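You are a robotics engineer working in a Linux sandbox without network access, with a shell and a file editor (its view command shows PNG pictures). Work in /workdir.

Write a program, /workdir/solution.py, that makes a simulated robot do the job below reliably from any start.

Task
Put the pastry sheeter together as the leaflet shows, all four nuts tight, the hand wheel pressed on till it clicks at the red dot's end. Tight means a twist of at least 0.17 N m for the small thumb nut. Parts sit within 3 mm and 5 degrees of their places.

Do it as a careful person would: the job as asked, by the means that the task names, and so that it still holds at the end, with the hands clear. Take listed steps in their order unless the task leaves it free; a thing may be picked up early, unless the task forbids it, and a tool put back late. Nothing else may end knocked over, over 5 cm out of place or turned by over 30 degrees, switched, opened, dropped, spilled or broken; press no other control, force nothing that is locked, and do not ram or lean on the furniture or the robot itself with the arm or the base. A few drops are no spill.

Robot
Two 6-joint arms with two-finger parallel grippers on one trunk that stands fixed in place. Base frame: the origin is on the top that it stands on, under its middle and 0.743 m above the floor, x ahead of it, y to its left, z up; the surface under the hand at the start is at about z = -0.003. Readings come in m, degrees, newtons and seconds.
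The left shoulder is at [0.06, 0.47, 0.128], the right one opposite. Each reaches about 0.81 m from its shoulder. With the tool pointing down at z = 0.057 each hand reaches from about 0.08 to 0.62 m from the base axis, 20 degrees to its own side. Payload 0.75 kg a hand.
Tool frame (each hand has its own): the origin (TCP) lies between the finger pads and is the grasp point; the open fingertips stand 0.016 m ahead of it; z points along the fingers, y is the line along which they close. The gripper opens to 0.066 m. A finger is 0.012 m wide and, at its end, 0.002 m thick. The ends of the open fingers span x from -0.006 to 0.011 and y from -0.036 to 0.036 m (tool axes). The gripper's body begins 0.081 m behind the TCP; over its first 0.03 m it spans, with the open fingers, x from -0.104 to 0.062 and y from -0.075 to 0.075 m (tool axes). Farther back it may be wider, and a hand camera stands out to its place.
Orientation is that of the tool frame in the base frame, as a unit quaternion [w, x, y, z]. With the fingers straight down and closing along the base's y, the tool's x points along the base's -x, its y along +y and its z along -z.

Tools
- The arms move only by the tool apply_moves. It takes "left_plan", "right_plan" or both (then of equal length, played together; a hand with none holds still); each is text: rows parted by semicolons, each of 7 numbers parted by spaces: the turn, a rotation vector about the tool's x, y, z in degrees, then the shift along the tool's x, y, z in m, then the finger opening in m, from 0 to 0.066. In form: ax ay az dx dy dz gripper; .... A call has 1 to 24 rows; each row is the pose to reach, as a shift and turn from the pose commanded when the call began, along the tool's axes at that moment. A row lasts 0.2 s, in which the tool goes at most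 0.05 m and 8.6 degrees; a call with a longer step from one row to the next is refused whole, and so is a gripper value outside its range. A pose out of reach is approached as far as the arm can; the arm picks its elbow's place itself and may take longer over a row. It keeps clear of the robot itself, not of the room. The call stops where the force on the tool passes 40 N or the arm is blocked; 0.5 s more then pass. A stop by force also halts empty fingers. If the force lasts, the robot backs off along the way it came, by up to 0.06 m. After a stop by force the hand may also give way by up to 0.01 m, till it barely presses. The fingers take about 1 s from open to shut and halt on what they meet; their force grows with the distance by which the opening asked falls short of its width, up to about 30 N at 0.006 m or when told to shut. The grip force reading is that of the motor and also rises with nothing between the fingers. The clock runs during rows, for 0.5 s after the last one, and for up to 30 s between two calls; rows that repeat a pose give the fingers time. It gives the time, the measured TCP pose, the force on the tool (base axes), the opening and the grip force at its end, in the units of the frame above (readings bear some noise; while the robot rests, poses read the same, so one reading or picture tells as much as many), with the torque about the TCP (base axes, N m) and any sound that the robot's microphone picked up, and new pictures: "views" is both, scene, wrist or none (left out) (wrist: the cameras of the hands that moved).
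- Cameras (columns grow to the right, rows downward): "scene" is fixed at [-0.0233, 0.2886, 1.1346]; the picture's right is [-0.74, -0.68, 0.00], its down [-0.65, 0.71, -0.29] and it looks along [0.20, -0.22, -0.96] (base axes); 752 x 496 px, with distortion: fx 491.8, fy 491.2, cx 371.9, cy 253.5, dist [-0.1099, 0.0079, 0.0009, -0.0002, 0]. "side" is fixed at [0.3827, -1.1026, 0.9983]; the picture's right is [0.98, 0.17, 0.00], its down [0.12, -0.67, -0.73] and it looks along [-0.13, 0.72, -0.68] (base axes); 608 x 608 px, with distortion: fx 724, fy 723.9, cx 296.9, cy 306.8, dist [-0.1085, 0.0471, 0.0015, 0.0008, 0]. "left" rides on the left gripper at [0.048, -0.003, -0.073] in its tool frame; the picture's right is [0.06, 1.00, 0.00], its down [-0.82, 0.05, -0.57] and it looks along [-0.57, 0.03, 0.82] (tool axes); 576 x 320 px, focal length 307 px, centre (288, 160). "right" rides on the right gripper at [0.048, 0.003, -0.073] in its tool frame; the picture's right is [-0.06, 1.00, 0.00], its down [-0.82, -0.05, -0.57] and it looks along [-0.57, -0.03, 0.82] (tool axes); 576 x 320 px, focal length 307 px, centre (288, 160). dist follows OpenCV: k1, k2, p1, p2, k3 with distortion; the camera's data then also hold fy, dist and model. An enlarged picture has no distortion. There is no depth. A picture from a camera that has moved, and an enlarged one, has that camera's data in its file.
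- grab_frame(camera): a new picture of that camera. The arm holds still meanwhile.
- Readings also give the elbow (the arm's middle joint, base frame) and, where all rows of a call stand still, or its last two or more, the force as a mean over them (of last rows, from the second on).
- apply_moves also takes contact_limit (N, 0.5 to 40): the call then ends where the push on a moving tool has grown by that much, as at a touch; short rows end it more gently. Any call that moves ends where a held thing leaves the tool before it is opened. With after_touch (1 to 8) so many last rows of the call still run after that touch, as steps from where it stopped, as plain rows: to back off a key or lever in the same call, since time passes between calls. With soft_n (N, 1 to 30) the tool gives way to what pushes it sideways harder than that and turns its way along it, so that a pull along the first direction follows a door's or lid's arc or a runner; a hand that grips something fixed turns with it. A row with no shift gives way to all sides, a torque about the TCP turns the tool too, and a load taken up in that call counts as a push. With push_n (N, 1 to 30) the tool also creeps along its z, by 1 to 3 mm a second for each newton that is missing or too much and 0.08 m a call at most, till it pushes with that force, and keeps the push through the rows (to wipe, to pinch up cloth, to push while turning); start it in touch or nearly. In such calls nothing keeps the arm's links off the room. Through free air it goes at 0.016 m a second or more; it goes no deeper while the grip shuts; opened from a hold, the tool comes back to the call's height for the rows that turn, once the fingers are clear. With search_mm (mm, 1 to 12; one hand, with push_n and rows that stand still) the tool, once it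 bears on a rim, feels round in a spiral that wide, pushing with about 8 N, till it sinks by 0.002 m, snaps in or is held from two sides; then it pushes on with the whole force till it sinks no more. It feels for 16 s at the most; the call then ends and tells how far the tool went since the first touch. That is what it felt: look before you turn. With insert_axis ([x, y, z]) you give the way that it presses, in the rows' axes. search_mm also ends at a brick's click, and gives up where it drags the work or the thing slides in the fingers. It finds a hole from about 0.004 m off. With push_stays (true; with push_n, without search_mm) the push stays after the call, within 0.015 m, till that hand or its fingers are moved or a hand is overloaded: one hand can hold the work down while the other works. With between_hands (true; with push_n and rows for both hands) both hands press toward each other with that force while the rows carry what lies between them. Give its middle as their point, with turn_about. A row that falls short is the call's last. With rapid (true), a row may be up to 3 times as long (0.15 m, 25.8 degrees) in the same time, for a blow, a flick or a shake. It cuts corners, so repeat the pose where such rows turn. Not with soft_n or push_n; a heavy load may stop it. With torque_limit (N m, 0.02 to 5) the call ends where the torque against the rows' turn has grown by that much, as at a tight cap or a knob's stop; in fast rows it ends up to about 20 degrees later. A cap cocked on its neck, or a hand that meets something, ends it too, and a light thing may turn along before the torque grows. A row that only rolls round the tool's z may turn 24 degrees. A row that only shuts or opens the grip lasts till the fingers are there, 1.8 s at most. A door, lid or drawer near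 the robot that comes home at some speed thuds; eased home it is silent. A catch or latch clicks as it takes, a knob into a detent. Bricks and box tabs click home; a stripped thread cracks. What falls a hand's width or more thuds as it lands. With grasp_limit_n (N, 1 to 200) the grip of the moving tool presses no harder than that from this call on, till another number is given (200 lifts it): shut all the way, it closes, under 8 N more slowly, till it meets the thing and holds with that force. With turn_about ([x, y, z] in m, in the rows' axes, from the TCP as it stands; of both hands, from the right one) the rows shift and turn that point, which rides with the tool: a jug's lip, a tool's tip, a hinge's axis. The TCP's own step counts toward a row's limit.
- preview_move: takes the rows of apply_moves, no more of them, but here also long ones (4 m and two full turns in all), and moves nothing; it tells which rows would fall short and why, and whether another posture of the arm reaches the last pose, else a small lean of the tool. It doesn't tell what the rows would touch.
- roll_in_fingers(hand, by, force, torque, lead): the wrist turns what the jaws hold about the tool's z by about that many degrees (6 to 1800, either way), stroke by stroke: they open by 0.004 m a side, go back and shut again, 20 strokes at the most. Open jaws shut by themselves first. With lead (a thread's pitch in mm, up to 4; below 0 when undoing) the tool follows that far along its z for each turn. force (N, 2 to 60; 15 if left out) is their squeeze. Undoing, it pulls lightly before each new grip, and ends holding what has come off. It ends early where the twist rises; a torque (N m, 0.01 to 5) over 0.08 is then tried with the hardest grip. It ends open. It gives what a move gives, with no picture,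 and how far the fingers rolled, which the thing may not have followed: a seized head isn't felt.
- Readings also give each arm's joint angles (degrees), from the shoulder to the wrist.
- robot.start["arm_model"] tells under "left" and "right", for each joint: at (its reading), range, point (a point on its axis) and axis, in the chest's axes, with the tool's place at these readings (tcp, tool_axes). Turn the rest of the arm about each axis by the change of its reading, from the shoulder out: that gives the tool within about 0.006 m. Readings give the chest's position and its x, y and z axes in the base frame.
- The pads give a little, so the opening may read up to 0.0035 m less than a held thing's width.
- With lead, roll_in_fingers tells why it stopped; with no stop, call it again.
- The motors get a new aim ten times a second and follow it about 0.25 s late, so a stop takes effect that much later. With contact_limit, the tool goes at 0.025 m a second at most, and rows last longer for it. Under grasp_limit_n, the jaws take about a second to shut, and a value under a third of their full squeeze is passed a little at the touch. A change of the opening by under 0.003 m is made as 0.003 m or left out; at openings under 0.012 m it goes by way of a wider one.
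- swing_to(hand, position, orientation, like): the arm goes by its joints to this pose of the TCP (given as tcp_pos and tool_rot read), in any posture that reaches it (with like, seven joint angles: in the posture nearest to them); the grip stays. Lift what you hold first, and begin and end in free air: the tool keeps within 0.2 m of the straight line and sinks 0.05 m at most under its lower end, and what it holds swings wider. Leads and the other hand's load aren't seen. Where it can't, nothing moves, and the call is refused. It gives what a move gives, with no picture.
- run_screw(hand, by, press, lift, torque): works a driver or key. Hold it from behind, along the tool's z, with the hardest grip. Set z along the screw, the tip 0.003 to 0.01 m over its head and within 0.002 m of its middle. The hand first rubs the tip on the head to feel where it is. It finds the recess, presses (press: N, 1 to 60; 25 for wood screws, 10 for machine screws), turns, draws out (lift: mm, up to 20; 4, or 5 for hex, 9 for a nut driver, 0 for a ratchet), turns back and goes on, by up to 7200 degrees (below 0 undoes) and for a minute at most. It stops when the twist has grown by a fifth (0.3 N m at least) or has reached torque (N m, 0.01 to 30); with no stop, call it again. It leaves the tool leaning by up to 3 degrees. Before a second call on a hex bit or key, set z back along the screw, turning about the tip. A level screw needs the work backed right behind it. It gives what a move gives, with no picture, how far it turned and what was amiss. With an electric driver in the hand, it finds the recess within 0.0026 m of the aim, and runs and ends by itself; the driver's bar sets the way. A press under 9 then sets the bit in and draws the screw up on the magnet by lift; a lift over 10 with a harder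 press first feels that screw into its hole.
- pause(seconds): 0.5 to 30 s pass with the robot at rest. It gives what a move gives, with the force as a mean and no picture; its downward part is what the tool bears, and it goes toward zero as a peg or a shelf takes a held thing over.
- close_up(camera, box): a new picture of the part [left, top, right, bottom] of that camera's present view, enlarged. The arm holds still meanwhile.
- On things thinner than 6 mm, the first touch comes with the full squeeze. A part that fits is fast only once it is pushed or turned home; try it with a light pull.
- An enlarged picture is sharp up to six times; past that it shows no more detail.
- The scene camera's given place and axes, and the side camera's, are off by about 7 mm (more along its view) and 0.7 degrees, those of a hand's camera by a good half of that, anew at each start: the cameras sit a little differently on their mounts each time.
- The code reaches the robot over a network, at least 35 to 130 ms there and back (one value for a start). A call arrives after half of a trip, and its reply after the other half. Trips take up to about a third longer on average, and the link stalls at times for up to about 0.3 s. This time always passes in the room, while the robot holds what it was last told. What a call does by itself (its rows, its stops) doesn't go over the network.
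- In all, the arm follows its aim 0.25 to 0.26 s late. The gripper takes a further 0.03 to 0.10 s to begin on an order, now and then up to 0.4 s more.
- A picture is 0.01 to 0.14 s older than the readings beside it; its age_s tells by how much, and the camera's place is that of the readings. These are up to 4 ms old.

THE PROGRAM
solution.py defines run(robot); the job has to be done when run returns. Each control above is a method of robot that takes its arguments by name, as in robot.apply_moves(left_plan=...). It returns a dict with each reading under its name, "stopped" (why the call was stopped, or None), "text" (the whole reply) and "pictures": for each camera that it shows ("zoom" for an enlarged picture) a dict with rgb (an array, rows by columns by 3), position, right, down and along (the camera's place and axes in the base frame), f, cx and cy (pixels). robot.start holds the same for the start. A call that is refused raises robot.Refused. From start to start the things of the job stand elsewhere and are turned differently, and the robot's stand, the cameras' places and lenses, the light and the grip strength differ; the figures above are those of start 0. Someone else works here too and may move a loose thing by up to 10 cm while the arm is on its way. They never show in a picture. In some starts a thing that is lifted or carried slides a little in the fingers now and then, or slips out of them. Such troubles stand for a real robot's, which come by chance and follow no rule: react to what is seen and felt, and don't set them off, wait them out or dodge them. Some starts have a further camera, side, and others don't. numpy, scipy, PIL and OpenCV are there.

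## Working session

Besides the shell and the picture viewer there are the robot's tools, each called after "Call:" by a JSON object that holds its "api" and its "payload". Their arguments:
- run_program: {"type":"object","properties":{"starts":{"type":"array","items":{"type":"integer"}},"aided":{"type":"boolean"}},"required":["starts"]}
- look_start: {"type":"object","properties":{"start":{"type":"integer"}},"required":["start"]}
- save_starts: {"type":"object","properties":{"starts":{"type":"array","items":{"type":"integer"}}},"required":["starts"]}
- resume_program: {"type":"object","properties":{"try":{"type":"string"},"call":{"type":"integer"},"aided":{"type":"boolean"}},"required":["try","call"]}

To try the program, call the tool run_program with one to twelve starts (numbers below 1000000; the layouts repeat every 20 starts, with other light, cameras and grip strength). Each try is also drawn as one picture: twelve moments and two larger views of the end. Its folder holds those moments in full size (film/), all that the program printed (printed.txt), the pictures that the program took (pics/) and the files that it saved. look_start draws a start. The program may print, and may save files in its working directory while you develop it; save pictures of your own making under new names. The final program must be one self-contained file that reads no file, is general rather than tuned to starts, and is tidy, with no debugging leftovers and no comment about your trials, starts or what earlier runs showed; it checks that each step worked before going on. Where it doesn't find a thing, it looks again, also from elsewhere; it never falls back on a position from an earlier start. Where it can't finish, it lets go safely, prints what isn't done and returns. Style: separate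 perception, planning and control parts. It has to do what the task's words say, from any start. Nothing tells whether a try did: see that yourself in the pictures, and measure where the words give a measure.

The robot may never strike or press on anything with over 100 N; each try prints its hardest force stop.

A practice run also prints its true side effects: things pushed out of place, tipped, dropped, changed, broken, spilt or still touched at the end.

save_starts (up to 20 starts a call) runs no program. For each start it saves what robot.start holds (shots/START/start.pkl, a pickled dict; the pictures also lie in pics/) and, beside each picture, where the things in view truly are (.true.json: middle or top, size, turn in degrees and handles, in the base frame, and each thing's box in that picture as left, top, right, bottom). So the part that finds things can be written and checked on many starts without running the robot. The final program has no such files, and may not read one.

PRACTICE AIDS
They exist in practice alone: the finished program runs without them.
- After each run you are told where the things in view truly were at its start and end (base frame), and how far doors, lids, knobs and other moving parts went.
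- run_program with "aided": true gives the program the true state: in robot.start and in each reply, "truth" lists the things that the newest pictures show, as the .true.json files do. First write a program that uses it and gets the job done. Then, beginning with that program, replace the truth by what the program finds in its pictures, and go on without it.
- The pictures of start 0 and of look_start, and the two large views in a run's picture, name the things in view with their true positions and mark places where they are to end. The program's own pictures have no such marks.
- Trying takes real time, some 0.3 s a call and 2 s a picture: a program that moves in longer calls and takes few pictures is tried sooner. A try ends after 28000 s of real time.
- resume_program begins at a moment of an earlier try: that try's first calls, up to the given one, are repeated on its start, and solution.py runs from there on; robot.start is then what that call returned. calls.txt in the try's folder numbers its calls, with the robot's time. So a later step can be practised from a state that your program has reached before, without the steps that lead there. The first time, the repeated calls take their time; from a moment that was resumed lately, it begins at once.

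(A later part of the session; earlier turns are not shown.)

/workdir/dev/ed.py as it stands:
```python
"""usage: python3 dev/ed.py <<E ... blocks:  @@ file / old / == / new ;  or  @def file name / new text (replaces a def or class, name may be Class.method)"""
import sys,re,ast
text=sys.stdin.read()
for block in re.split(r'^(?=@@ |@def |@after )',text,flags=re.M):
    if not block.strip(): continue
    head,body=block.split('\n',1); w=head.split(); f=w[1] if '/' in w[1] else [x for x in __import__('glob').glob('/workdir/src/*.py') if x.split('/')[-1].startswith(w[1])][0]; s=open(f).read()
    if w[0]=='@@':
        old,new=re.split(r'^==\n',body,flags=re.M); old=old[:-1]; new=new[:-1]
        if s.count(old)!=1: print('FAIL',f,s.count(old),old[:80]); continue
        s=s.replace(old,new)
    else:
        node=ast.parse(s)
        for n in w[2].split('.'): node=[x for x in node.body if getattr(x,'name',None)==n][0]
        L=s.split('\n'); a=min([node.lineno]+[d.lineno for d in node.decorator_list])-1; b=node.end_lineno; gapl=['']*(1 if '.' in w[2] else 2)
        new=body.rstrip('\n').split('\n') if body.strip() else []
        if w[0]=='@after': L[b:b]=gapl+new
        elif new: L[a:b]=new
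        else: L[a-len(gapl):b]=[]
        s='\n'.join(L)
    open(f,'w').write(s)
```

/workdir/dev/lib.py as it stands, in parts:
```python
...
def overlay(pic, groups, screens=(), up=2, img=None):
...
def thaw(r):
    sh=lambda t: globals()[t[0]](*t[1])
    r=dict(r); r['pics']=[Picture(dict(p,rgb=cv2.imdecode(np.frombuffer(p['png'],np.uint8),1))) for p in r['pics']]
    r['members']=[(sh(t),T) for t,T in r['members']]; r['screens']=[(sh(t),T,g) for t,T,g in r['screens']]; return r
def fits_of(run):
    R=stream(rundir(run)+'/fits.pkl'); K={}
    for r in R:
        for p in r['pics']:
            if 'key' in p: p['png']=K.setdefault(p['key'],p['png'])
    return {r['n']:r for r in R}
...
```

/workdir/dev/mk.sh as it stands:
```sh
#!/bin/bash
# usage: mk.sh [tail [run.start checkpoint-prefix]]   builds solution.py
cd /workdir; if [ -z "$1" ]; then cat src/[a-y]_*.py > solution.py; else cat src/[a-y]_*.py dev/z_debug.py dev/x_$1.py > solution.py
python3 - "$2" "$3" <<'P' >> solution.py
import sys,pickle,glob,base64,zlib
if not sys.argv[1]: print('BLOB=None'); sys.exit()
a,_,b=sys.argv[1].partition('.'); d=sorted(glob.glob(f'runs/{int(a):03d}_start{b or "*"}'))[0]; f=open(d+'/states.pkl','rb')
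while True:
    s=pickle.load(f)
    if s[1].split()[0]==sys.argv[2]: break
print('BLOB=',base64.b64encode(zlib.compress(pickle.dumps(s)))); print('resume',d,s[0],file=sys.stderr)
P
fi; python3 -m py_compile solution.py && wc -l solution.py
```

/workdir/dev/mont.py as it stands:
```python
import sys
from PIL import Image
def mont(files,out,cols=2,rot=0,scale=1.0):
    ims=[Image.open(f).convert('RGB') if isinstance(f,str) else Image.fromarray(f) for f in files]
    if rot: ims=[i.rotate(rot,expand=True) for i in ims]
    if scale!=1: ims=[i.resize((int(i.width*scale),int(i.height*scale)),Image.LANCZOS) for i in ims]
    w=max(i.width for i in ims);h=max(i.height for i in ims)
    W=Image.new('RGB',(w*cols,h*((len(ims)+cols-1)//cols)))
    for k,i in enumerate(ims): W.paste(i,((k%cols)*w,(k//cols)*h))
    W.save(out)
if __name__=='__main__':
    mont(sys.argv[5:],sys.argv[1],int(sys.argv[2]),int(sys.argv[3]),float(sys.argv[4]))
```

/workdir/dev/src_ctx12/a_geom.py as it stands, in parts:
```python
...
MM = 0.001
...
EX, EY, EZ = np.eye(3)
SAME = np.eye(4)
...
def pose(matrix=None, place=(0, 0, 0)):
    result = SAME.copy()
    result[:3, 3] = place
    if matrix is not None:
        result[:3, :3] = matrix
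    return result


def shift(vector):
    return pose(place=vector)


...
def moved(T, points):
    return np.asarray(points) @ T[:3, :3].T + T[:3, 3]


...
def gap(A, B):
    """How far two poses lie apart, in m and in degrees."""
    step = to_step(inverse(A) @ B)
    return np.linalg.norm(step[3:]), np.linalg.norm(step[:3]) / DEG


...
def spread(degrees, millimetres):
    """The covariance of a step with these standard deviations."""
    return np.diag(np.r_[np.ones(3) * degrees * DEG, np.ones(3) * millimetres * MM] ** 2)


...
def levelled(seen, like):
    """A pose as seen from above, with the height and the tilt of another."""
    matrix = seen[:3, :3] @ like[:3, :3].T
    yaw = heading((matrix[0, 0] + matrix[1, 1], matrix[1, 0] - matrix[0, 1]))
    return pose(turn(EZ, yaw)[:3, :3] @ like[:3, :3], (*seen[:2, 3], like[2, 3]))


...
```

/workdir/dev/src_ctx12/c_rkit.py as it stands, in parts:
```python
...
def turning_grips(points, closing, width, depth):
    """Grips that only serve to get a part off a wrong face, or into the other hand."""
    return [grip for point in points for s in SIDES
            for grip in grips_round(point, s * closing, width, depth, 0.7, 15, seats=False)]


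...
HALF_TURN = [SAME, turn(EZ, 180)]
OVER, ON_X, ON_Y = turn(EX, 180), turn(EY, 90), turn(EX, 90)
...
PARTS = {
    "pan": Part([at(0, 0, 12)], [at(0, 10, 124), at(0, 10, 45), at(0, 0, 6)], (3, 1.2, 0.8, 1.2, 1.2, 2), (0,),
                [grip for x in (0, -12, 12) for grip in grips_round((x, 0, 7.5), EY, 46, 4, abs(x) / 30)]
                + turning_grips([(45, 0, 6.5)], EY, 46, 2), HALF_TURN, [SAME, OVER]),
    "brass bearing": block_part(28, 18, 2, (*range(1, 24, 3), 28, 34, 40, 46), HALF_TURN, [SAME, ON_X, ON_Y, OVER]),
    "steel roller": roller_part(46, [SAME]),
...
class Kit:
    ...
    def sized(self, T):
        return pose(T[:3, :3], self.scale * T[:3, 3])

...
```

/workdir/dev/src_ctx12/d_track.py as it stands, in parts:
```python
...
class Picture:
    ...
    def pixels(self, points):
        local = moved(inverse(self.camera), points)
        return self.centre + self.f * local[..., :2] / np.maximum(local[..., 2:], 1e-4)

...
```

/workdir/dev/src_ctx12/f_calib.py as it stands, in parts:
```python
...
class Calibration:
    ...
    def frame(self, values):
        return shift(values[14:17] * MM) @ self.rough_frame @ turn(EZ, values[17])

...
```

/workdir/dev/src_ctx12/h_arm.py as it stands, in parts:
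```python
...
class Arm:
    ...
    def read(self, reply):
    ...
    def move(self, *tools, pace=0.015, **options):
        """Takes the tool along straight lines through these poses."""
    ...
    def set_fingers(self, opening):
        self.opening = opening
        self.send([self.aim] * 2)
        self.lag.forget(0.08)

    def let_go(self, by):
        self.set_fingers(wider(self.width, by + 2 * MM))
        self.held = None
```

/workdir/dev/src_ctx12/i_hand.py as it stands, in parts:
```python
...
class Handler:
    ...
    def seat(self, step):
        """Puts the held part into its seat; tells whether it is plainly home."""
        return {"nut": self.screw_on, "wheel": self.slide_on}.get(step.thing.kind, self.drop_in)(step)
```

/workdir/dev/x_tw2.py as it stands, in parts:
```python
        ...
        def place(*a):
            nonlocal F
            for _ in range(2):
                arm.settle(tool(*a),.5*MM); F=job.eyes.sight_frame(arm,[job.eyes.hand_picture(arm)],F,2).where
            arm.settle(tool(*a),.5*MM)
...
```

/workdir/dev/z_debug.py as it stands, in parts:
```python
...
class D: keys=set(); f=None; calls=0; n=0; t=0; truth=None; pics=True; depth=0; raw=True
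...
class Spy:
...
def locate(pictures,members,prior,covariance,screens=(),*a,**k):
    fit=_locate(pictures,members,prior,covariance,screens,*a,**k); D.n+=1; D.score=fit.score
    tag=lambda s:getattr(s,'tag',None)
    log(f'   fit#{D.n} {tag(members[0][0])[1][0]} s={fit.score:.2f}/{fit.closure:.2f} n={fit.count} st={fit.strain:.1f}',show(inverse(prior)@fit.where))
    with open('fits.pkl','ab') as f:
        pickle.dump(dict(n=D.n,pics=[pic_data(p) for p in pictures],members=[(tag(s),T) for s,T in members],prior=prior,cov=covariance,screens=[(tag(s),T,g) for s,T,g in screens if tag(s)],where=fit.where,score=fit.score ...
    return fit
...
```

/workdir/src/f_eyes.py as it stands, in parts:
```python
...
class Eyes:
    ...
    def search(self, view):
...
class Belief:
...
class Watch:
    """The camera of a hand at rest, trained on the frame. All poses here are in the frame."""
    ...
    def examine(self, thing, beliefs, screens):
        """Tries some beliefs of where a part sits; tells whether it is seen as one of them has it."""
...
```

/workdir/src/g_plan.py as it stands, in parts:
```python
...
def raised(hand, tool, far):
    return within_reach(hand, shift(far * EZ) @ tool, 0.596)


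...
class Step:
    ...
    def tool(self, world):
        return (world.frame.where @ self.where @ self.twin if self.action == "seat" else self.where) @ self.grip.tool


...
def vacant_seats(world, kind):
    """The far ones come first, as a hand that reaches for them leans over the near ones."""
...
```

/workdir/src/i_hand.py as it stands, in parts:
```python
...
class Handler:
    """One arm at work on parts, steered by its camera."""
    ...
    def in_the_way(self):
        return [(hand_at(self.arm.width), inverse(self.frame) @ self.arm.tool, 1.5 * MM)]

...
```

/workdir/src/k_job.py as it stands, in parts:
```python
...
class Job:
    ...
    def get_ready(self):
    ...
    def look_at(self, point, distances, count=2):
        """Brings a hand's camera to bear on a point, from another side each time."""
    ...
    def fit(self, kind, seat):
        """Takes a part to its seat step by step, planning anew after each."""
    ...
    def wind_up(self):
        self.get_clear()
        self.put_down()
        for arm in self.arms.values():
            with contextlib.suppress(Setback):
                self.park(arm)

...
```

```bash
cd /workdir && cat dev/vf.py | cut -c1-260; ls runs/05[678]_*/fits.pkl runs/064_*/fits.pkl | wc -l; grep -B14 "SEATED pan" runs/064_start86/log.txt | cut -c1-200; grep -h -m1 "WATCH" runs/05[678]_*/log.txt runs/064_*/log.txt | sed 's/.*WATCH from//' | tr '\n' ' '; grep -n "def spread(" -A6 src/a_geom.py; grep -n "def levelled" -A8 src/*.py
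```

```text
"""vf.py run n[p|r] ... : montage of fits (p: prior, r: raw) -> dev/m.png"""
exec(open('/workdir/dev/lib.py').read())
ims=[]
for a in sys.argv[1:]:
    if ':' in a: F=fits_of(a[:-1]); continue
    r=thaw(F[int(a.rstrip('prw'))]); p=r['pics'][-1 if 'w' in a else 0]
    im=np.ascontiguousarray(overlay(p,[] if 'r' in a else [(r['members'],r['prior' if 'p' in a else 'where'])],r['screens'])[::-1,::-1])
    if im.shape[1]!=1152: im=cv2.resize(im,None,fx=640/im.shape[0],fy=640/im.shape[0],interpolation=cv2.INTER_AREA)
    cv2.putText(im,f"{a} {r['score']:.2f}",(8,34),0,1.1,(255,255,0),2); ims.append(im)
n=len(ims); mont(ims,'/workdir/dev/m.png',1 if n==1 else 2 if n<=4 else 3,0,.85 if n==1 else .6 if n<=4 else .45)
40
[185 297s]    fit#142 pan s=0.52/0.47 n=183 st=1.0 [ 0.26  0.03 -0.32 -0.1  -0.02  0.07]
[185 297s]    fit#143 pan s=0.52/0.50 n=178 st=0.9 [ 0.46 -1.29 -0.12 -1.13  0.02 -0.85]
[185 297s]    fit#144 pan s=0.56/0.58 n=212 st=3.7 [-1.01  1.85  0.11  1.58  1.59  0.57]
[185 297s]    fit#145 pan s=0.58/0.58 n=211 st=1.1 [-0.89  1.    0.48  0.62  1.52 -0.26]
[185 297s]   z=17 err [-0.6  0.  -0.1  0.9 -0.4  0.8] F [ 1 -1  0] slip [-0.2  1.5 -2.2] T[ 0.3 -0.4 -0.4  0.1]
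[187 299s]    fit#146 frame s=0.72/0.68 n=108 st=1.0 [-0.18  0.16  0.08  0.06 -0.07  0.02]
[188 299s]    fit#147 pan s=0.57/0.63 n=180 st=1.6 [ 0.67  0.32  0.1   0.2   0.74 -0.96]
[188 299s]    fit#148 pan s=0.51/0.44 n=184 st=0.9 [ 0.2  -0.06 -0.32 -0.09  0.03  0.1 ]
[188 299s]    fit#149 pan s=0.53/0.49 n=178 st=1.0 [ 0.51 -1.45 -0.08 -1.09  0.03 -1.07]
[188 299s]    fit#150 pan s=0.57/0.62 n=184 st=2.2 [0.05 1.52 0.03 1.2  0.71 0.05]
[188 299s]    fit#151 pan s=0.58/0.63 n=182 st=0.6 [ 0.49  0.39  0.36  0.22  0.82 -0.99]
[188 299s]   z=12 err [ 0.2 -0.1  0.   0.9 -0.8  0.1] F [ 0 -1  3] slip [-0.1  1.3 -2.1] T[ 0.3  0.1  0.1 -0. ]
[192 304s]    fit#152 pan s=0.56/0.61 n=215 st=1.9 [-0.1   0.05 -0.14  0.86  0.19 -1.13]
[192 304s]    fit#153 pan s=0.49/0.57 n=217 st=2.6 [ 1.32 -0.97  0.14  0.59  0.76 -4.92]
[192 304s]  SEATED pan [-0.1  0.  -0.1  0.8 -0.4 -0.6] s=0.49 ok=1 T[ 1.2 -0.7 -0.8  0. ]
 [  41. -274.  212.]  [  27. -277.  213.]  [271. 159. 338.]  [-109.  267.  218.]  [-123.  260.  211.]  [292. 111. 340.]  [   9. -278.  208.]  [ 118. -279.  341.]  [  14. -278.  217.]  [-114.  263.  214.]  [   2. -278.  207.]  [   5. -278.  213.]  [  42. -276.  208.]  [-99. 270. 210.]  [-75. 279. 206.]  [-210. -185.  204.]  [ 80. 275. 214.]  [  15. -307.  347.]  [  -7. -279.  210.]  [   3. -279.  207.]  [  40. -274.  210.]  [  27. -273.  211.]  [-122.  260.  212.]  [ 217. -173.  206.]  [  13. -307.  349.]  [  13. -278.  219.]  [  14. -233.  279.]  [  14. -306.  348.]  [-110.  266.  218.]  [  -6. -278.  210.]  [-110.  265.  219.]  [  14. -232.  278.]  [  15. -308.  350.]  [  -6. -277.  211.]  [  26. -275.  214.]  [271. 160. 339.]  [  12. -276.  210.]  [   3. -277.  216.]  [ -15. -279.  210.]  [-76. 281. 205.] 102:def spread(degrees, millimetres):
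103-    """The covariance of a step with these standard deviations."""
104-    return np.diag(np.r_[np.ones(3) * degrees * DEG, np.ones(3) * millimetres * MM] ** 2)
105-
106-
107-def carried(T, covariance):
108-    return adjoint(T) @ covariance @ adjoint(T).T
src/a_geom.py:119:def levelled(seen, like):
src/a_geom.py-120-    """A pose as seen from above, with the height and the tilt of another."""
src/a_geom.py-121-    matrix = seen[:3, :3] @ like[:3, :3].T
src/a_geom.py-122-    yaw = heading((matrix[0, 0] + matrix[1, 1], matrix[1, 0] - matrix[0, 1]))
src/a_geom.py-123-    return pose(turn(EZ, yaw)[:3, :3] @ like[:3, :3], (*seen[:2, 3], like[2, 3]))
src/a_geom.py-124-
src/a_geom.py-125-
src/a_geom.py-126-def spun(poses, step, span=360, axis=EZ):
src/a_geom.py-127-    return [turn(axis, angle) @ T for T in poses for angle in np.arange(0, span, step)]
```

```bash
cd /workdir && cat > dev/t70.py <<'E'
exec(open('/workdir/dev/lib.py').read())
import re,glob
rows=[]
for f in sorted(glob.glob('runs/05[678]_*/log.txt')+glob.glob('runs/064_*/log.txt')):
    L=open(f).read().split('\n'); i=next(i for i,l in enumerate(L) if 'SEATED pan' in l)
    j=i
    while 'fit#' in L[j-1]: j-=1
    n=int(re.search(r'fit#(\d+)',L[j])[1])
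    m=re.search(r'pan \[(.*?)\].*T\[(.*)\]',L[i]); b=np.array(m[1].split(),float); t=np.array(m[2].split(),float)
    fh=open(f[:-7]+'fits.pkl','rb'); tag=f[5:8].lstrip('0')+'.'+f.split('start')[1].split('/')[0]
    r=thaw(fits_of(tag)[n]); seat=r['prior']
    true=seat[:2,:2]@b[3:5]+t[:2]
    g=locate(r['pics'][:1],r['members'],seat,spread((0.05,0.05,1),(2,2,0.1)),r['screens'])
    e=(g.where-seat)[:2,3]/MM
    rows.append(np.r_[true,e-true,seat[:2,:2]@b[3:5]-true])
    print(tag,(r['pics'][0].camera[:3,3]/MM).round(),'true',true.round(1),'flat',e.round(1),'s=%.2f'%g.score,(np.sqrt(np.diag(g.covariance))[3:5]/MM).round(1))
rows=np.array(rows); print(np.sqrt((rows**2).mean(0)).round(2),np.abs(rows).max(0).round(1))
E
timeout 570 python3 dev/t70.py
```

```text
56.57 [  41. -274.  212.] true [-1.1  1.5] flat [-0.6  0.9] s=0.43 [0.1 0.2]
56.61 [  27. -277.  213.] true [-1. -1.] flat [-0.2  0.3] s=0.51 [0.1 0.2]
56.62 [271. 160. 338.] true [-1.   0.5] flat [0.6 0.2] s=0.40 [0.2 0.1]
56.63 [-109.  266.  218.] true [-1.4  1.3] flat [0.6 0.9] s=0.43 [0.1 0.2]
56.64 [-124.  260.  210.] true [ 1.3 -0.3] flat [-0.  -1.6] s=0.44 [0.1 0.2]
56.65 [292. 111. 340.] true [-0.2  1.8] flat [0.3 0.9] s=0.56 [0.2 0.1]
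56.66 [   9. -278.  208.] true [1.8 0.3] flat [1.  0.4] s=0.47 [0.1 0.2]
56.67 [ 118. -279.  341.] true [ 0.9 -0.9] flat [ 0.7 -0.1] s=0.41 [0.1 0.1]
56.70 [  13. -278.  217.] true [1.5 0.1] flat [ 0.5 -0.2] s=0.46 [0.1 0.2]
56.75 [-114.  263.  214.] true [ 0.2 -1.3] flat [ 0.5 -0.4] s=0.40 [0.1 0.2]
57.72 [   2. -278.  207.] true [-1.3  0.9] flat [-0.4 -0.1] s=0.48 [0.1 0.2]
57.76 [   5. -278.  213.] true [-0.1 -0.1] flat [-0.2 -0.5] s=0.44 [0.1 0.2]
57.77 [  42. -276.  208.] true [0.  0.2] flat [-0.2  0.5] s=0.42 [0.1 0.2]
57.78 [-99. 270. 210.] true [ 0.5 -0.1] flat [-0.1  0.4] s=0.40 [0.1 0.2]
57.79 [-75. 278. 206.] true [ 0.3 -0.1] flat [ 0.4 -1.4] s=0.45 [0.1 0.2]
57.80 [-209. -185.  204.] true [0.9 0.4] flat [-0.2  1.1] s=0.41 [0.2 0.1]
57.88 [ 80. 275. 214.] true [1.5 0.1] flat [0.3 0.3] s=0.49 [0.1 0.2]
57.89 [  15. -307.  347.] true [ 1.7 -0.4] flat [ 0.8 -0.1] s=0.40 [0.1 0.1]
57.91 [  -7. -279.  209.] true [-1.7 -1.3] flat [-0.5 -0.1] s=0.54 [0.1 0.2]
57.92 [   3. -279.  207.] true [-1.4 -0.2] flat [-0.5 -0.7] s=0.46 [0.1 0.2]
58.37 [  40. -274.  210.] true [ 0.  -1.2] flat [ 0.3 -0.8] s=0.43 [0.1 0.2]
58.41 [  27. -273.  211.] true [-0.6  1.4] flat [0.2 2.4] s=0.46 [0.1 0.2]
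58.44 [-123.  260.  212.] true [ 0.8 -0.8] flat [-0.6 -0.7] s=0.36 [0.1 0.2]
58.45 [ 217. -173.  206.] true [-0.7  0.4] flat [0.2 1.2] s=0.40 [0.2 0.1]
58.49 [  13. -307.  349.] true [ 1.2 -2. ] flat [ 0.6 -1.1] s=0.40 [0.1 0.1]
58.50 [  13. -278.  219.] true [-0.6  1.1] flat [-0.6  0.2] s=0.47 [0.1 0.2]
58.68 [  14. -233.  279.] true [1.9 0.3] flat [0.6 0.2] s=0.39 [0.1 0.1]
58.69 [  14. -307.  348.] true [-0.7 -0.5] flat [-0.3 -0.3] s=0.41 [0.1 0.1]
58.83 [-110.  266.  218.] true [0.6 0.3] flat [0.7 0.3] s=0.45 [0.1 0.2]
58.91 [  -7. -278.  210.] true [ 0.1 -1.1] flat [0.4 0.1] s=0.56 [0.1 0.2]
64.103 [-110.  265.  219.] true [-0.8 -0.1] flat [-1.2  0.1] s=0.45 [0.1 0.2]
64.108 [  14. -232.  278.] true [-0.2 -0.7] flat [-0.  -0.7] s=0.41 [0.1 0.1]
64.109 [  15. -308.  350.] true [ 1.6 -0.3] flat [ 0.7 -0.4] s=0.40 [0.1 0.1]
64.111 [  -7. -276.  211.] true [-0.3  0.2] flat [0.1 1.4] s=0.48 [0.1 0.2]
64.81 [  26. -275.  214.] true [-0.1  1.6] flat [-0.2  0.8] s=0.43 [0.1 0.2]
64.82 [271. 160. 339.] true [2.  1.7] flat [2.4 1.1] s=0.49 [0.2 0.1]
64.86 [  11. -276.  210.] true [ 2.  -1.1] flat [ 0.9 -1.2] s=0.44 [0.1 0.2]
64.93 [   3. -276.  216.] true [ 1.4 -1.6] flat [ 0.8 -1.3] s=0.45 [0.1 0.2]
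64.94 [ -15. -279.  210.] true [ 0.4 -0.3] flat [ 0.5 -0.9] s=0.46 [0.1 0.2]
64.99 [-75. 280. 205.] true [0.1 1.3] flat [0.5 1. ] s=0.50 [0.1 0.2]
[1.09 0.96 0.82 0.71 0.71 0.7 ] [2.  2.  2.  1.3 1.2 1.2]
```

```bash
cd /workdir && python3 dev/ed.py <<'E'
@@ c_rkit
    ways_round: list = None     # the turns that it may have in its seat, if not just its twins
==
    ways_round: list = None     # the turns that it may have in its seat, if not just its twins
    unguided: bool = False      # whether its seat is a bare flat, on which it can lie off its place
@@ c_rkit
                + turning_grips([(45, 0, 6.5)], EY, 46, 2), HALF_TURN, [SAME, OVER]),
==
                + turning_grips([(45, 0, 6.5)], EY, 46, 2), HALF_TURN, [SAME, OVER], unguided=True),
@@ i_hand
    def drop_in(self, step):
==
    def centre(self, thing, seat):
        """Shifts a part that lies flat between the open fingers to the middle of its place."""
        arm, flat = self.arm, Belief(seat, spread((0.05, 0.05, 1), (2, 2, 0.1)))
        for play in (1.2, 1.2, 1.4, 1.6, 1.8, 2.0):
            is_seen = self.watch.examine(thing, [flat], self.in_the_way())
            miss = (seat - thing.where)[:3, 3] * (1, 1, 0)
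            if not is_seen or np.linalg.norm(miss) < play * MM:
                return
            arm.set_fingers(0.0)
            arm.move(shift(self.frame[:3, :3] @ miss) @ arm.tool, pace=0.002, touching=True)
            arm.let_go(5 * MM)

    def drop_in(self, step):
@@ i_hand
        self.leave(seat)
        arm.move(raised(self.hand, arm.tool, gap(top, end)[0] + 0.02), pace=0.01)
==
        self.leave(seat)
        if PARTS[thing.kind].unguided:
            self.centre(thing, seat)
        arm.move(raised(self.hand, arm.tool, gap(top, end)[0] + 0.02), pace=0.01)
E
sed -e "s/    g=locate(r.*/    b0=Belief(seat,spread((0.05,0.05,1),(2,2,0.1))); g=View(r['pics'][0],r['members'][0][0],r['screens']).refine(b0,b0.doubt); g.covariance=g.doubt; h=locate(r['pics'][:1],r['members'],seat,b0.doubt,r['screens']); print(((g.where-h.where)[:2,3]\/MM).round(1),end=' ')/" -e "s/^    print(tag.*/    pass/" dev/t70.py > dev/t71.py; timeout 500 python3 dev/t71.py
cat > dev/x_pan.py <<'E'
_leave=Handler.leave
def leave(s,where):
    a=np.random.default_rng(int(abs(s.arm.tool[0,3])*1e6)).uniform(0,2*np.pi); off=2.8*MM*np.array([np.cos(a),np.sin(a),0])
    s.arm.move(shift(s.frame[:3,:3]@off)@s.arm.tool,pace=0.002,touching=True); print('put off by',(off[:2]/MM).round(1),'watch',(s.watch.wide.camera[:3,3]/MM).round()); _leave(s,where)
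Handler.leave=leave
_ex=Watch.examine
def ex(s,thing,b,scr):
    r=_ex(s,thing,b,scr); print(int(r),(thing.where[:2,3]/MM).round(1),'%.2f'%D.score,end='; '); return r
Watch.examine=ex
def run(robot):
    robot=Spy(robot); job=Job(robot); w=job.world
    job.look_for=(lambda f:lambda kinds:f([k for k in kinds if k=='pan']))(job.look_for)
    job.get_ready(); job.fit('pan',next(iter(vacant_seats(w,'pan')))); pan=w.seated[0]; print('\nother views:',end=' ')
    seat=pose(pan.where[:3,:3],w.kit.sized(PARTS['pan'].seats[0])[:3,3]); seat=levelled(seat,w.kit.sized(PARTS['pan'].seats[0]))
    for arm in job.look_at(moved(w.frame.where,pan.middle),(0.24,0.3),4):
        Watch(job.eyes,arm).examine(pan,[Belief(seat,spread((0.05,0.05,1),(2,2,0.1)))],[])
    job.wind_up()
E
dev/mk.sh pan
```

```text
[ 0.1 -0. ] [ 0.  -0.2] [-0.7  0.5] [-0.9  0.2] [0.8 0.4] [-0.   0.1] [-0.1 -0.1] [-0.  -0.1] [ 0.1 -0. ] [-0.2 -0.6] [ 0.1 -0.1] [0. 0.] [0.2 0. ] [-0.1 -0.1] [-0.1  1.1] [ 0. -1.] [0.3 0.9] [ 0.  -0.4] [-0.5 -0.8] [0. 0.] [0.1 0. ] [ 0.1 -1.6] [0.1 0. ] [ 0.4 -0.4] [-0.2  0.1] [0.1 0. ] [ 0.5 -0.4] [-0.5 -0.3] [-0.9  0.2] [-0.6 -0.9] [ 2.  -0.2] [-0.2  0.2] [-0. -0.] [-1.1 -1.7] [ 0.1 -0.1] [-1.4  0.2] [ 0.  -0.1] [-0.1 -0.1] [-0.1 -0.2] [-0.   0.1] [1.09 0.96 0.78 0.56 0.71 0.7 ] [2.  2.  1.7 1.2 1.2 1.2]
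3461 solution.py
```

Call:
{"api": "run_program", "payload": {"starts": [125,122,120,82,65,103,111,121], "aided": true}}

```text
start 125: the program ran to its end; ended at 374 s after 239 calls; force stops 0; side effects: none; picture: runs/067_start125/film.png
truly, at the start (base frame, m): sheeter frame middle [0.295, 0.031, 0.06], turned -101.0 degrees; flour pan middle [0.532, 0.327, 0.006], turned 178.0 degrees; brass bearing middle [0.041, -0.212, 0.008], turned 164.0 degrees; brass bearing middle [0.466, 0.041, 0.008], turned -6.0 degrees; blue gap block middle [0.04, -0.092, 0.018], turned -87.0 degrees; blue gap block middle [0.02, -0.322, 0.018], turned -177.0 degrees; black bearing middle [0.272, -0.178, 0.011], turned -19.0 degrees; black bearing middle [0.249, -0.405, 0.011], turned 9.0 degrees; steel drive roller middle [0.237, 0.309, 0.022], turned -21.0 degrees; white upper roller middle [0.302, 0.294, 0.022], turned 159.0 degrees; clamp bar middle [0.346, -0.156, 0.005], turned -104.0 degrees; feed board middle [0.562, 0.192, 0.023], turned 61.0 degrees; clamp bar middle [0.13, -0.197, 0.005], turned -115.0 degrees; feed board middle [0.529, 0.419, 0.023], turned -156.0 degrees; finger guard middle [0.153, 0.029, 0.022], turned -90.0 degrees; small thumb nut middle [0.272, -0.348, 0.007], turned 99.0 degrees
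truly, at the end (base frame, m): sheeter frame middle [0.295, 0.031, 0.06], turned -101.0 degrees; flour pan middle [0.295, 0.033, 0.019], turned 80.0 degrees; brass bearing middle [0.041, -0.212, 0.008], turned 164.0 degrees; brass bearing middle [0.466, 0.041, 0.008], turned -6.0 degrees; blue gap block middle [0.04, -0.092, 0.018], turned -87.0 degrees; blue gap block middle [0.02, -0.322, 0.018], turned -177.0 degrees; black bearing middle [0.272, -0.178, 0.011], turned -19.0 degrees; black bearing middle [0.249, -0.405, 0.011], turned 9.0 degrees; steel drive roller middle [0.237, 0.309, 0.022], turned -21.0 degrees; white upper roller middle [0.302, 0.294, 0.022], turned 159.0 degrees; clamp bar middle [0.346, -0.156, 0.005], turned -104.0 degrees; feed board middle [0.562, 0.192, 0.023], turned 61.0 degrees; clamp bar middle [0.13, -0.197, 0.005], turned -115.0 degrees; feed board middle [0.529, 0.419, 0.023], turned -156.0 degrees; finger guard middle [0.153, 0.029, 0.022], turned -90.0 degrees; small thumb nut middle [0.272, -0.348, 0.007], turned 99.0 degrees
put off by [-0.1  2.8] watch [ 218. -177.  204.]
1 [3.8 2.7] 0.38; 1 [-3.9  2.8] 0.37; 1 [-1.1  0.4] 0.33; 1 [-0.7 -0.1] 0.40; 
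other views: 1 [-1. -0.] 0.63; 1 [-1.4 -0.2] 0.52; 1 [-2.3 -0.2] 0.45; 1 [-1.8  0. ] 0.45;

start 122: the program ran to its end; ended at 364 s after 246 calls; force stops 0; side effects: none; picture: runs/067_start122/film.png
truly, at the start (base frame, m): sheeter frame middle [0.231, 0.03, 0.057], turned -90.0 degrees; flour pan middle [-0.048, 0.152, 0.003], turned -37.0 degrees; brass bearing middle [0.026, -0.091, 0.005], turned 126.0 degrees; brass bearing middle [0.354, -0.073, 0.005], turned -93.0 degrees; blue gap block middle [0.006, -0.174, 0.015], turned 25.0 degrees; blue gap block middle [0.109, -0.092, 0.015], turned 44.0 degrees; black bearing middle [0.337, -0.127, 0.008], turned -75.0 degrees; black bearing middle [0.367, -0.303, 0.008], turned -124.0 degrees; steel drive roller middle [0.16, 0.262, 0.019], turned -8.0 degrees; white upper roller middle [0.224, 0.262, 0.019], turned -8.0 degrees; clamp bar middle [0.178, -0.123, 0.002], turned -61.0 degrees; feed board middle [0.4, 0.254, 0.02], turned -2.0 degrees; clamp bar middle [0.226, -0.253, 0.002], turned -49.0 degrees; feed board middle [0.448, 0.424, 0.02], turned -3.0 degrees; finger guard middle [0.121, 0.051, 0.019], turned -92.0 degrees; small thumb nut middle [0.224, -0.187, 0.004], turned 40.0 degrees
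truly, at the end (base frame, m): sheeter frame middle [0.231, 0.03, 0.057], turned -90.0 degrees; flour pan middle [0.229, 0.031, 0.016], turned 90.0 degrees; brass bearing middle [0.026, -0.091, 0.005], turned 126.0 degrees; brass bearing middle [0.354, -0.073, 0.005], turned -93.0 degrees; blue gap block middle [0.006, -0.174, 0.015], turned 25.0 degrees; blue gap block middle [0.109, -0.092, 0.015], turned 44.0 degrees; black bearing middle [0.337, -0.127, 0.008], turned -75.0 degrees; black bearing middle [0.367, -0.303, 0.008], turned -124.0 degrees; steel drive roller middle [0.16, 0.262, 0.019], turned -8.0 degrees; white upper roller middle [0.224, 0.262, 0.019], turned -8.0 degrees; clamp bar middle [0.178, -0.123, 0.002], turned -61.0 degrees; feed board middle [0.4, 0.254, 0.02], turned -2.0 degrees; clamp bar middle [0.226, -0.253, 0.002], turned -49.0 degrees; feed board middle [0.448, 0.424, 0.02], turned -3.0 degrees; finger guard middle [0.121, 0.051, 0.019], turned -92.0 degrees; small thumb nut middle [0.224, -0.187, 0.004], turned 40.0 degrees
put off by [-1.3 -2.5] watch [182. 219. 207.]
1 [ 1.2 -0.8] 0.44; 1 [ 0.7 -1.3] 0.42; 1 [ 0.7 -1.3] 0.42; 1 [ 0.5 -1.2] 0.41; 1 [ 0.2 -0.6] 0.38; 
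other views: 1 [-0.  -1.5] 0.65; 1 [-0.6 -1.5] 0.50; 1 [-0.7 -1.5] 0.54; 1 [-1.  -0.1] 0.59;

start 120: the program ran to its end; ended at 357 s after 227 calls; force stops 0; side effects: none; picture: runs/067_start120/film.png
truly, at the start (base frame, m): sheeter frame middle [0.304, 0.019, 0.057], turned 77.0 degrees; flour pan middle [0.368, 0.251, 0.003], turned 101.0 degrees; brass bearing middle [0.403, -0.157, 0.005], turned -148.0 degrees; brass bearing middle [0.226, -0.429, 0.005], turned -28.0 degrees; blue gap block middle [0.141, -0.154, 0.015], turned 168.0 degrees; blue gap block middle [0.263, -0.53, 0.015], turned 116.0 degrees; black bearing middle [0.543, -0.331, 0.008], turned 10.0 degrees; black bearing middle [0.407, -0.314, 0.008], turned 71.0 degrees; steel drive roller middle [0.111, 0.271, 0.019], turned -34.0 degrees; white upper roller middle [0.171, 0.242, 0.019], turned 146.0 degrees; clamp bar middle [0.307, -0.167, 0.002], turned -83.0 degrees; feed board middle [0.48, 0.247, 0.02], turned 91.0 degrees; clamp bar middle [0.461, -0.159, 0.002], turned -179.0 degrees; feed board middle [0.362, 0.475, 0.02], turned -165.0 degrees; finger guard middle [0.141, -0.023, 0.019], turned -101.0 degrees; small thumb nut middle [0.335, -0.232, 0.004], turned -125.0 degrees
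truly, at the end (base frame, m): sheeter frame middle [0.304, 0.019, 0.057], turned 77.0 degrees; flour pan middle [0.304, 0.022, 0.016], turned 77.0 degrees; brass bearing middle [0.403, -0.157, 0.005], turned -148.0 degrees; brass bearing middle [0.226, -0.429, 0.005], turned -28.0 degrees; blue gap block middle [0.141, -0.154, 0.015], turned 168.0 degrees; blue gap block middle [0.263, -0.53, 0.015], turned 116.0 degrees; black bearing middle [0.543, -0.331, 0.008], turned 10.0 degrees; black bearing middle [0.407, -0.314, 0.008], turned 71.0 degrees; steel drive roller middle [0.111, 0.271, 0.019], turned -34.0 degrees; white upper roller middle [0.171, 0.242, 0.019], turned 146.0 degrees; clamp bar middle [0.307, -0.167, 0.002], turned -83.0 degrees; feed board middle [0.48, 0.247, 0.02], turned 91.0 degrees; clamp bar middle [0.461, -0.159, 0.002], turned -179.0 degrees; feed board middle [0.362, 0.475, 0.02], turned -165.0 degrees; finger guard middle [0.141, -0.023, 0.019], turned -101.0 degrees; small thumb nut middle [0.335, -0.232, 0.004], turned -125.0 degrees
put off by [-0.5 -2.8] watch [-212. -186.  206.]
1 [-0.  -2.3] 0.35; 1 [ 0.  -1.3] 0.36; 1 [-0.   0.5] 0.33; 1 [0.3 0.1] 0.43; 
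other views: 1 [ 4.  -0.8] 0.37; 1 [3.3 0.4] 0.44; 1 [0.1 1. ] 0.38; 1 [1.8 0.5] 0.67;

start 82: the program ran to its end; ended at 588 s after 394 calls; force stops 1, the hardest at 40 N; side effects: none; picture: runs/067_start82/film.png
truly, at the start (base frame, m): sheeter frame middle [0.231, 0.03, 0.057], turned -90.0 degrees; flour pan middle [-0.048, 0.152, 0.003], turned -37.0 degrees; brass bearing middle [0.026, -0.091, 0.005], turned 126.0 degrees; brass bearing middle [0.354, -0.073, 0.005], turned -93.0 degrees; blue gap block middle [0.006, -0.174, 0.015], turned 25.0 degrees; blue gap block middle [0.109, -0.092, 0.015], turned 44.0 degrees; black bearing middle [0.337, -0.127, 0.008], turned -75.0 degrees; black bearing middle [0.367, -0.303, 0.008], turned -124.0 degrees; steel drive roller middle [0.16, 0.262, 0.019], turned -8.0 degrees; white upper roller middle [0.224, 0.262, 0.019], turned -8.0 degrees; clamp bar middle [0.178, -0.123, 0.002], turned -61.0 degrees; feed board middle [0.4, 0.254, 0.02], turned -2.0 degrees; clamp bar middle [0.226, -0.253, 0.002], turned -49.0 degrees; feed board middle [0.448, 0.424, 0.02], turned -3.0 degrees; finger guard middle [0.121, 0.051, 0.019], turned -92.0 degrees; small thumb nut middle [0.224, -0.187, 0.004], turned 40.0 degrees
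truly, at the end (base frame, m): sheeter frame middle [0.231, 0.03, 0.057], turned -90.0 degrees; flour pan middle [0.23, 0.032, 0.016], turned 90.0 degrees; brass bearing middle [0.026, -0.091, 0.005], turned 126.0 degrees; brass bearing middle [0.354, -0.073, 0.005], turned -93.0 degrees; blue gap block middle [0.006, -0.174, 0.015], turned 25.0 degrees; blue gap block middle [0.109, -0.092, 0.015], turned 44.0 degrees; black bearing middle [0.337, -0.127, 0.008], turned -75.0 degrees; black bearing middle [0.367, -0.303, 0.008], turned -124.0 degrees; steel drive roller middle [0.16, 0.262, 0.019], turned -8.0 degrees; white upper roller middle [0.224, 0.262, 0.019], turned -8.0 degrees; clamp bar middle [0.178, -0.123, 0.002], turned -61.0 degrees; feed board middle [0.4, 0.254, 0.02], turned -2.0 degrees; clamp bar middle [0.226, -0.253, 0.002], turned -49.0 degrees; feed board middle [0.448, 0.424, 0.02], turned -3.0 degrees; finger guard middle [0.121, 0.051, 0.019], turned -92.0 degrees; small thumb nut middle [0.224, -0.187, 0.004], turned 40.0 degrees
put off by [-2.1 -1.9] watch [320. 190. 255.]
1 [-0.8 -0.8] 0.52; 1 [-0.5 -0.1] 0.51; 
other views: 1 [-2.3  0.2] 0.48; 1 [-0.7  0.9] 0.55; 1 [-1.6  0.9] 0.46; 1 [-1.5 -0.2] 0.51;

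start 65: the program ran to its end; ended at 355 s after 215 calls; force stops 0; side effects: none; picture: runs/067_start65/film.png
truly, at the start (base frame, m): sheeter frame middle [0.295, 0.031, 0.06], turned -101.0 degrees; flour pan middle [0.532, 0.327, 0.006], turned 178.0 degrees; brass bearing middle [0.041, -0.212, 0.008], turned 164.0 degrees; brass bearing middle [0.466, 0.042, 0.008], turned -6.0 degrees; blue gap block middle [0.041, -0.092, 0.018], turned -87.0 degrees; blue gap block middle [0.02, -0.322, 0.018], turned -177.0 degrees; black bearing middle [0.272, -0.178, 0.011], turned -19.0 degrees; black bearing middle [0.249, -0.405, 0.011], turned 9.0 degrees; steel drive roller middle [0.237, 0.309, 0.022], turned -21.0 degrees; white upper roller middle [0.302, 0.295, 0.022], turned 159.0 degrees; clamp bar middle [0.346, -0.155, 0.005], turned -104.0 degrees; feed board middle [0.562, 0.193, 0.023], turned 61.0 degrees; clamp bar middle [0.13, -0.197, 0.005], turned -115.0 degrees; feed board middle [0.529, 0.42, 0.023], turned -156.0 degrees; finger guard middle [0.153, 0.029, 0.022], turned -90.0 degrees; small thumb nut middle [0.272, -0.348, 0.007], turned 99.0 degrees
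truly, at the end (base frame, m): sheeter frame middle [0.295, 0.031, 0.06], turned -101.0 degrees; flour pan middle [0.294, 0.033, 0.019], turned 80.0 degrees; brass bearing middle [0.041, -0.212, 0.008], turned 164.0 degrees; brass bearing middle [0.466, 0.042, 0.008], turned -6.0 degrees; blue gap block middle [0.041, -0.092, 0.018], turned -87.0 degrees; blue gap block middle [0.02, -0.322, 0.018], turned -177.0 degrees; black bearing middle [0.272, -0.178, 0.011], turned -19.0 degrees; black bearing middle [0.249, -0.405, 0.011], turned 9.0 degrees; steel drive roller middle [0.237, 0.309, 0.022], turned -21.0 degrees; white upper roller middle [0.302, 0.295, 0.022], turned 159.0 degrees; clamp bar middle [0.346, -0.155, 0.005], turned -104.0 degrees; feed board middle [0.562, 0.193, 0.023], turned 61.0 degrees; clamp bar middle [0.13, -0.197, 0.005], turned -115.0 degrees; feed board middle [0.529, 0.42, 0.023], turned -156.0 degrees; finger guard middle [0.153, 0.029, 0.022], turned -90.0 degrees; small thumb nut middle [0.272, -0.348, 0.007], turned 99.0 degrees
put off by [-0.6 -2.7] watch [ 216. -177.  207.]
1 [-0.  -3.8] 0.34; 1 [ 0.2 -2.3] 0.40; 1 [-0.7 -0.3] 0.35; 1 [-0.6 -0.5] 0.30; 
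other views: 1 [-1.9 -0.6] 0.50; 1 [-2.1 -0.9] 0.44; 1 [-0.5 -0.8] 0.55; 1 [-0.6 -1.1] 0.56;

start 103: the program ran to its end; ended at 352 s after 225 calls; force stops 0; side effects: none; picture: runs/067_start103/film.png
truly, at the start (base frame, m): sheeter frame middle [0.384, 0.044, 0.063], turned 167.0 degrees; flour pan middle [0.47, 0.451, 0.0], turned 83.0 degrees; brass bearing middle [0.32, -0.214, 0.003], turned 20.0 degrees; brass bearing middle [0.316, -0.275, 0.003], turned -168.0 degrees; blue gap block middle [0.501, -0.421, 0.014], turned -37.0 degrees; blue gap block middle [0.273, -0.465, 0.014], turned 132.0 degrees; black bearing middle [0.591, -0.341, 0.006], turned 112.0 degrees; black bearing middle [0.118, -0.096, 0.006], turned -169.0 degrees; steel drive roller middle [0.222, 0.355, 0.019], turned 160.0 degrees; white upper roller middle [0.295, 0.339, 0.019], turned 160.0 degrees; clamp bar middle [0.361, -0.144, -0.001], turned 104.0 degrees; feed board middle [0.472, 0.244, 0.02], turned -128.0 degrees; clamp bar middle [0.46, -0.22, -0.001], turned -49.0 degrees; feed board middle [0.601, 0.451, 0.02], turned -140.0 degrees; finger guard middle [0.198, 0.088, 0.019], turned -109.0 degrees; small thumb nut middle [0.37, -0.232, 0.002], turned 96.0 degrees
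truly, at the end (base frame, m): sheeter frame middle [0.384, 0.044, 0.063], turned 167.0 degrees; flour pan middle [0.384, 0.044, 0.015], turned -13.0 degrees; brass bearing middle [0.32, -0.214, 0.003], turned 20.0 degrees; brass bearing middle [0.316, -0.275, 0.003], turned -168.0 degrees; blue gap block middle [0.501, -0.421, 0.014], turned -37.0 degrees; blue gap block middle [0.273, -0.465, 0.014], turned 132.0 degrees; black bearing middle [0.591, -0.341, 0.006], turned 112.0 degrees; black bearing middle [0.118, -0.096, 0.006], turned -169.0 degrees; steel drive roller middle [0.222, 0.355, 0.019], turned 160.0 degrees; white upper roller middle [0.295, 0.339, 0.019], turned 160.0 degrees; clamp bar middle [0.361, -0.144, -0.001], turned 104.0 degrees; feed board middle [0.472, 0.244, 0.02], turned -128.0 degrees; clamp bar middle [0.46, -0.22, -0.001], turned -49.0 degrees; feed board middle [0.601, 0.451, 0.02], turned -140.0 degrees; finger guard middle [0.198, 0.088, 0.019], turned -109.0 degrees; small thumb nut middle [0.37, -0.232, 0.002], turned 96.0 degrees
put off by [1.3 2.5] watch [-111.  266.  218.]
1 [0.4 1.4] 0.53; 1 [0.6 0.1] 0.54; 1 [-0.1  0.1] 0.53; 
other views: 1 [-0.6 -0.5] 0.59; 1 [-0.5 -1.8] 0.59; 1 [ 1.5 -0.8] 0.54; 1 [-0.  -0.8] 0.42;

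start 111: the program ran to its end; ended at 409 s after 257 calls; force stops 0; side effects: none; picture: runs/067_start111/film.png
truly, at the start (base frame, m): sheeter frame middle [0.336, -0.028, 0.052], turned 171.0 degrees; flour pan middle [0.35, 0.391, -0.004], turned -19.0 degrees; brass bearing middle [0.235, -0.141, -0.001], turned 164.0 degrees; brass bearing middle [0.403, -0.179, -0.001], turned 147.0 degrees; blue gap block middle [0.12, -0.197, 0.009], turned 7.0 degrees; blue gap block middle [0.44, -0.341, 0.009], turned 55.0 degrees; black bearing middle [0.321, -0.33, 0.002], turned -158.0 degrees; black bearing middle [0.187, -0.154, 0.002], turned -170.0 degrees; steel drive roller middle [0.145, 0.286, 0.013], turned 177.0 degrees; white upper roller middle [0.21, 0.292, 0.013], turned 177.0 degrees; clamp bar middle [0.065, -0.083, -0.005], turned 25.0 degrees; feed board middle [0.359, 0.149, 0.014], turned -151.0 degrees; clamp bar middle [0.071, -0.256, -0.005], turned 104.0 degrees; feed board middle [0.482, 0.355, 0.014], turned 74.0 degrees; finger guard middle [0.166, 0.084, 0.013], turned -76.0 degrees; small thumb nut middle [0.318, -0.218, -0.002], turned 21.0 degrees
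truly, at the end (base frame, m): sheeter frame middle [0.336, -0.028, 0.052], turned 171.0 degrees; flour pan middle [0.335, -0.027, 0.01], turned 171.0 degrees; brass bearing middle [0.235, -0.141, -0.001], turned 164.0 degrees; brass bearing middle [0.403, -0.179, -0.001], turned 147.0 degrees; blue gap block middle [0.12, -0.197, 0.009], turned 7.0 degrees; blue gap block middle [0.44, -0.341, 0.009], turned 55.0 degrees; black bearing middle [0.321, -0.33, 0.002], turned -158.0 degrees; black bearing middle [0.187, -0.154, 0.002], turned -170.0 degrees; steel drive roller middle [0.145, 0.286, 0.013], turned 177.0 degrees; white upper roller middle [0.21, 0.292, 0.013], turned 177.0 degrees; clamp bar middle [0.065, -0.083, -0.005], turned 25.0 degrees; feed board middle [0.359, 0.149, 0.014], turned -151.0 degrees; clamp bar middle [0.071, -0.256, -0.005], turned 104.0 degrees; feed board middle [0.482, 0.355, 0.014], turned 74.0 degrees; finger guard middle [0.166, 0.084, 0.013], turned -76.0 degrees; small thumb nut middle [0.318, -0.218, -0.002], turned 21.0 degrees
put off by [2.6 1. ] watch [ -10. -277.  210.]
1 [2.7 1.1] 0.64; 1 [ 1.7 -0.3] 0.65; 1 [ 0.1 -0.6] 0.68; 1 [0.1 0. ] 0.48; 
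other views: 1 [ 0.  -1.5] 0.63; 1 [-0.1 -0.4] 0.59; 1 [ 0.4 -0.3] 0.50; 1 [ 2.  -0.1] 0.58;

start 121: the program ran to its end; ended at 313 s after 209 calls; force stops 0; side effects: none; picture: runs/067_start121/film.png
truly, at the start (base frame, m): sheeter frame middle [0.367, 0.045, 0.055], turned -95.0 degrees; flour pan middle [0.399, 0.253, -0.003], turned -116.0 degrees; brass bearing middle [0.109, -0.15, -0.001], turned 117.0 degrees; brass bearing middle [0.311, -0.362, -0.001], turned 164.0 degrees; blue gap block middle [0.253, -0.225, 0.01], turned 7.0 degrees; blue gap block middle [0.356, -0.101, 0.01], turned -111.0 degrees; black bearing middle [0.447, -0.291, 0.002], turned -157.0 degrees; black bearing middle [0.456, -0.138, 0.002], turned -164.0 degrees; steel drive roller middle [0.178, 0.279, 0.014], turned 25.0 degrees; white upper roller middle [0.238, 0.318, 0.014], turned -155.0 degrees; clamp bar middle [0.387, -0.442, -0.005], turned 156.0 degrees; feed board middle [0.578, 0.25, 0.015], turned 103.0 degrees; clamp bar middle [0.485, -0.055, -0.005], turned 154.0 degrees; feed board middle [0.59, 0.414, 0.015], turned -18.0 degrees; finger guard middle [0.194, -0.032, 0.014], turned -103.0 degrees; small thumb nut middle [0.448, -0.208, -0.002], turned -105.0 degrees
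truly, at the end (base frame, m): sheeter frame middle [0.367, 0.045, 0.055], turned -95.0 degrees; flour pan middle [0.367, 0.046, 0.011], turned 84.0 degrees; brass bearing middle [0.109, -0.15, -0.001], turned 117.0 degrees; brass bearing middle [0.311, -0.362, -0.001], turned 164.0 degrees; blue gap block middle [0.253, -0.225, 0.01], turned 7.0 degrees; blue gap block middle [0.356, -0.101, 0.01], turned -111.0 degrees; black bearing middle [0.447, -0.291, 0.002], turned -157.0 degrees; black bearing middle [0.456, -0.138, 0.002], turned -164.0 degrees; steel drive roller middle [0.178, 0.279, 0.014], turned 25.0 degrees; white upper roller middle [0.238, 0.318, 0.014], turned -155.0 degrees; clamp bar middle [0.387, -0.442, -0.005], turned 156.0 degrees; feed board middle [0.578, 0.25, 0.015], turned 103.0 degrees; clamp bar middle [0.485, -0.055, -0.005], turned 154.0 degrees; feed board middle [0.59, 0.414, 0.015], turned -18.0 degrees; finger guard middle [0.194, -0.032, 0.014], turned -103.0 degrees; small thumb nut middle [0.448, -0.208, -0.002], turned -105.0 degrees
put off by [-2.   1.9] watch [  27. -277.  214.]
1 [-0.3  0.1] 0.47; 1 [-0.3  0.1] 0.49; 
other views: 1 [-1.8  0.3] 0.56; 1 [0.  0.4] 0.54; 1 [-0.4  0.5] 0.46; 1 [-1.3  0.5] 0.60;
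```

```bash
cd /workdir && grep -v "fit#" runs/067_start82/log.txt | grep -n "SETBACK\|>\|PLAN\|PICKED" | cut -c1-200 | head -20; cat > dev/t72.py <<'E'
exec(open('/workdir/dev/lib.py').read())
ims=[]
for tag in sys.argv[1:]:
    F=fits_of(tag); ns=[n for n in sorted(F) if F[n]['members'][0][0][1][0]=='pan'][-4:]
    for n in ns:
        r=thaw(F[n]); p=r['pics'][0]; im=overlay(p,[(r['members'],r['where'])],r['screens'],up=4); raw=overlay(p,[],[],up=4)
        s=r['members'][0][0].points[:,0].max()
        row=[]
        for e in (-1,1):
            c=(p.pixels(moved(r['where'],np.array([e*s,0,0.01])))*4).astype(int)
            for I in (raw,im):
                J=np.pad(I,((400,400),(400,400),(0,0))); row.append(cv2.resize(J[c[1]+400-260:c[1]+400+260,c[0]+400-260:c[0]+400+260],(400,400),interpolation=cv2.INTER_AREA))
        row=np.ascontiguousarray(np.hstack(row)); cv2.putText(row,f"{tag} {(p.camera[:3,3]/MM).round()} {(r['where'][:2,3]/MM).round(1)}",(8,24),0,.7,(255,255,0),2); ims.append(row)
cv2.imwrite('dev/m.png',np.vstack(ims)[...,::-1])
E
python3 dev/t72.py 67.120
```

```text
22:[181 318s] PLAN pick up: pan right lean 0 drop 0 span 0 at [ 0.45 -0.24 -0.  ] 0.4s
23:[185 327s] SETBACK the pan is not where it was
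39:[306 478s]    > apply_moves stopped in row 8 (right hand): the force on the tool passed its limit at 40 N (the readings are from after the stop); the commanded pose is now the measured one
40:[306 478s] SETBACK the hand has met something
44:[332 508s] PLAN pick up: pan left lean 0 drop 0 span 0 at [-0.05  0.15 -0.  ] 0.3s
45:[349 526s]  PICKED pan w=41.9/42.7 off [-0.3 -0.1  0.1  0.1  1.4  0.2]
46:[349 526s] PLAN seat: pan left lean 0 drop 0 span 0 at [0.   0.   0.01] 0.1s
```

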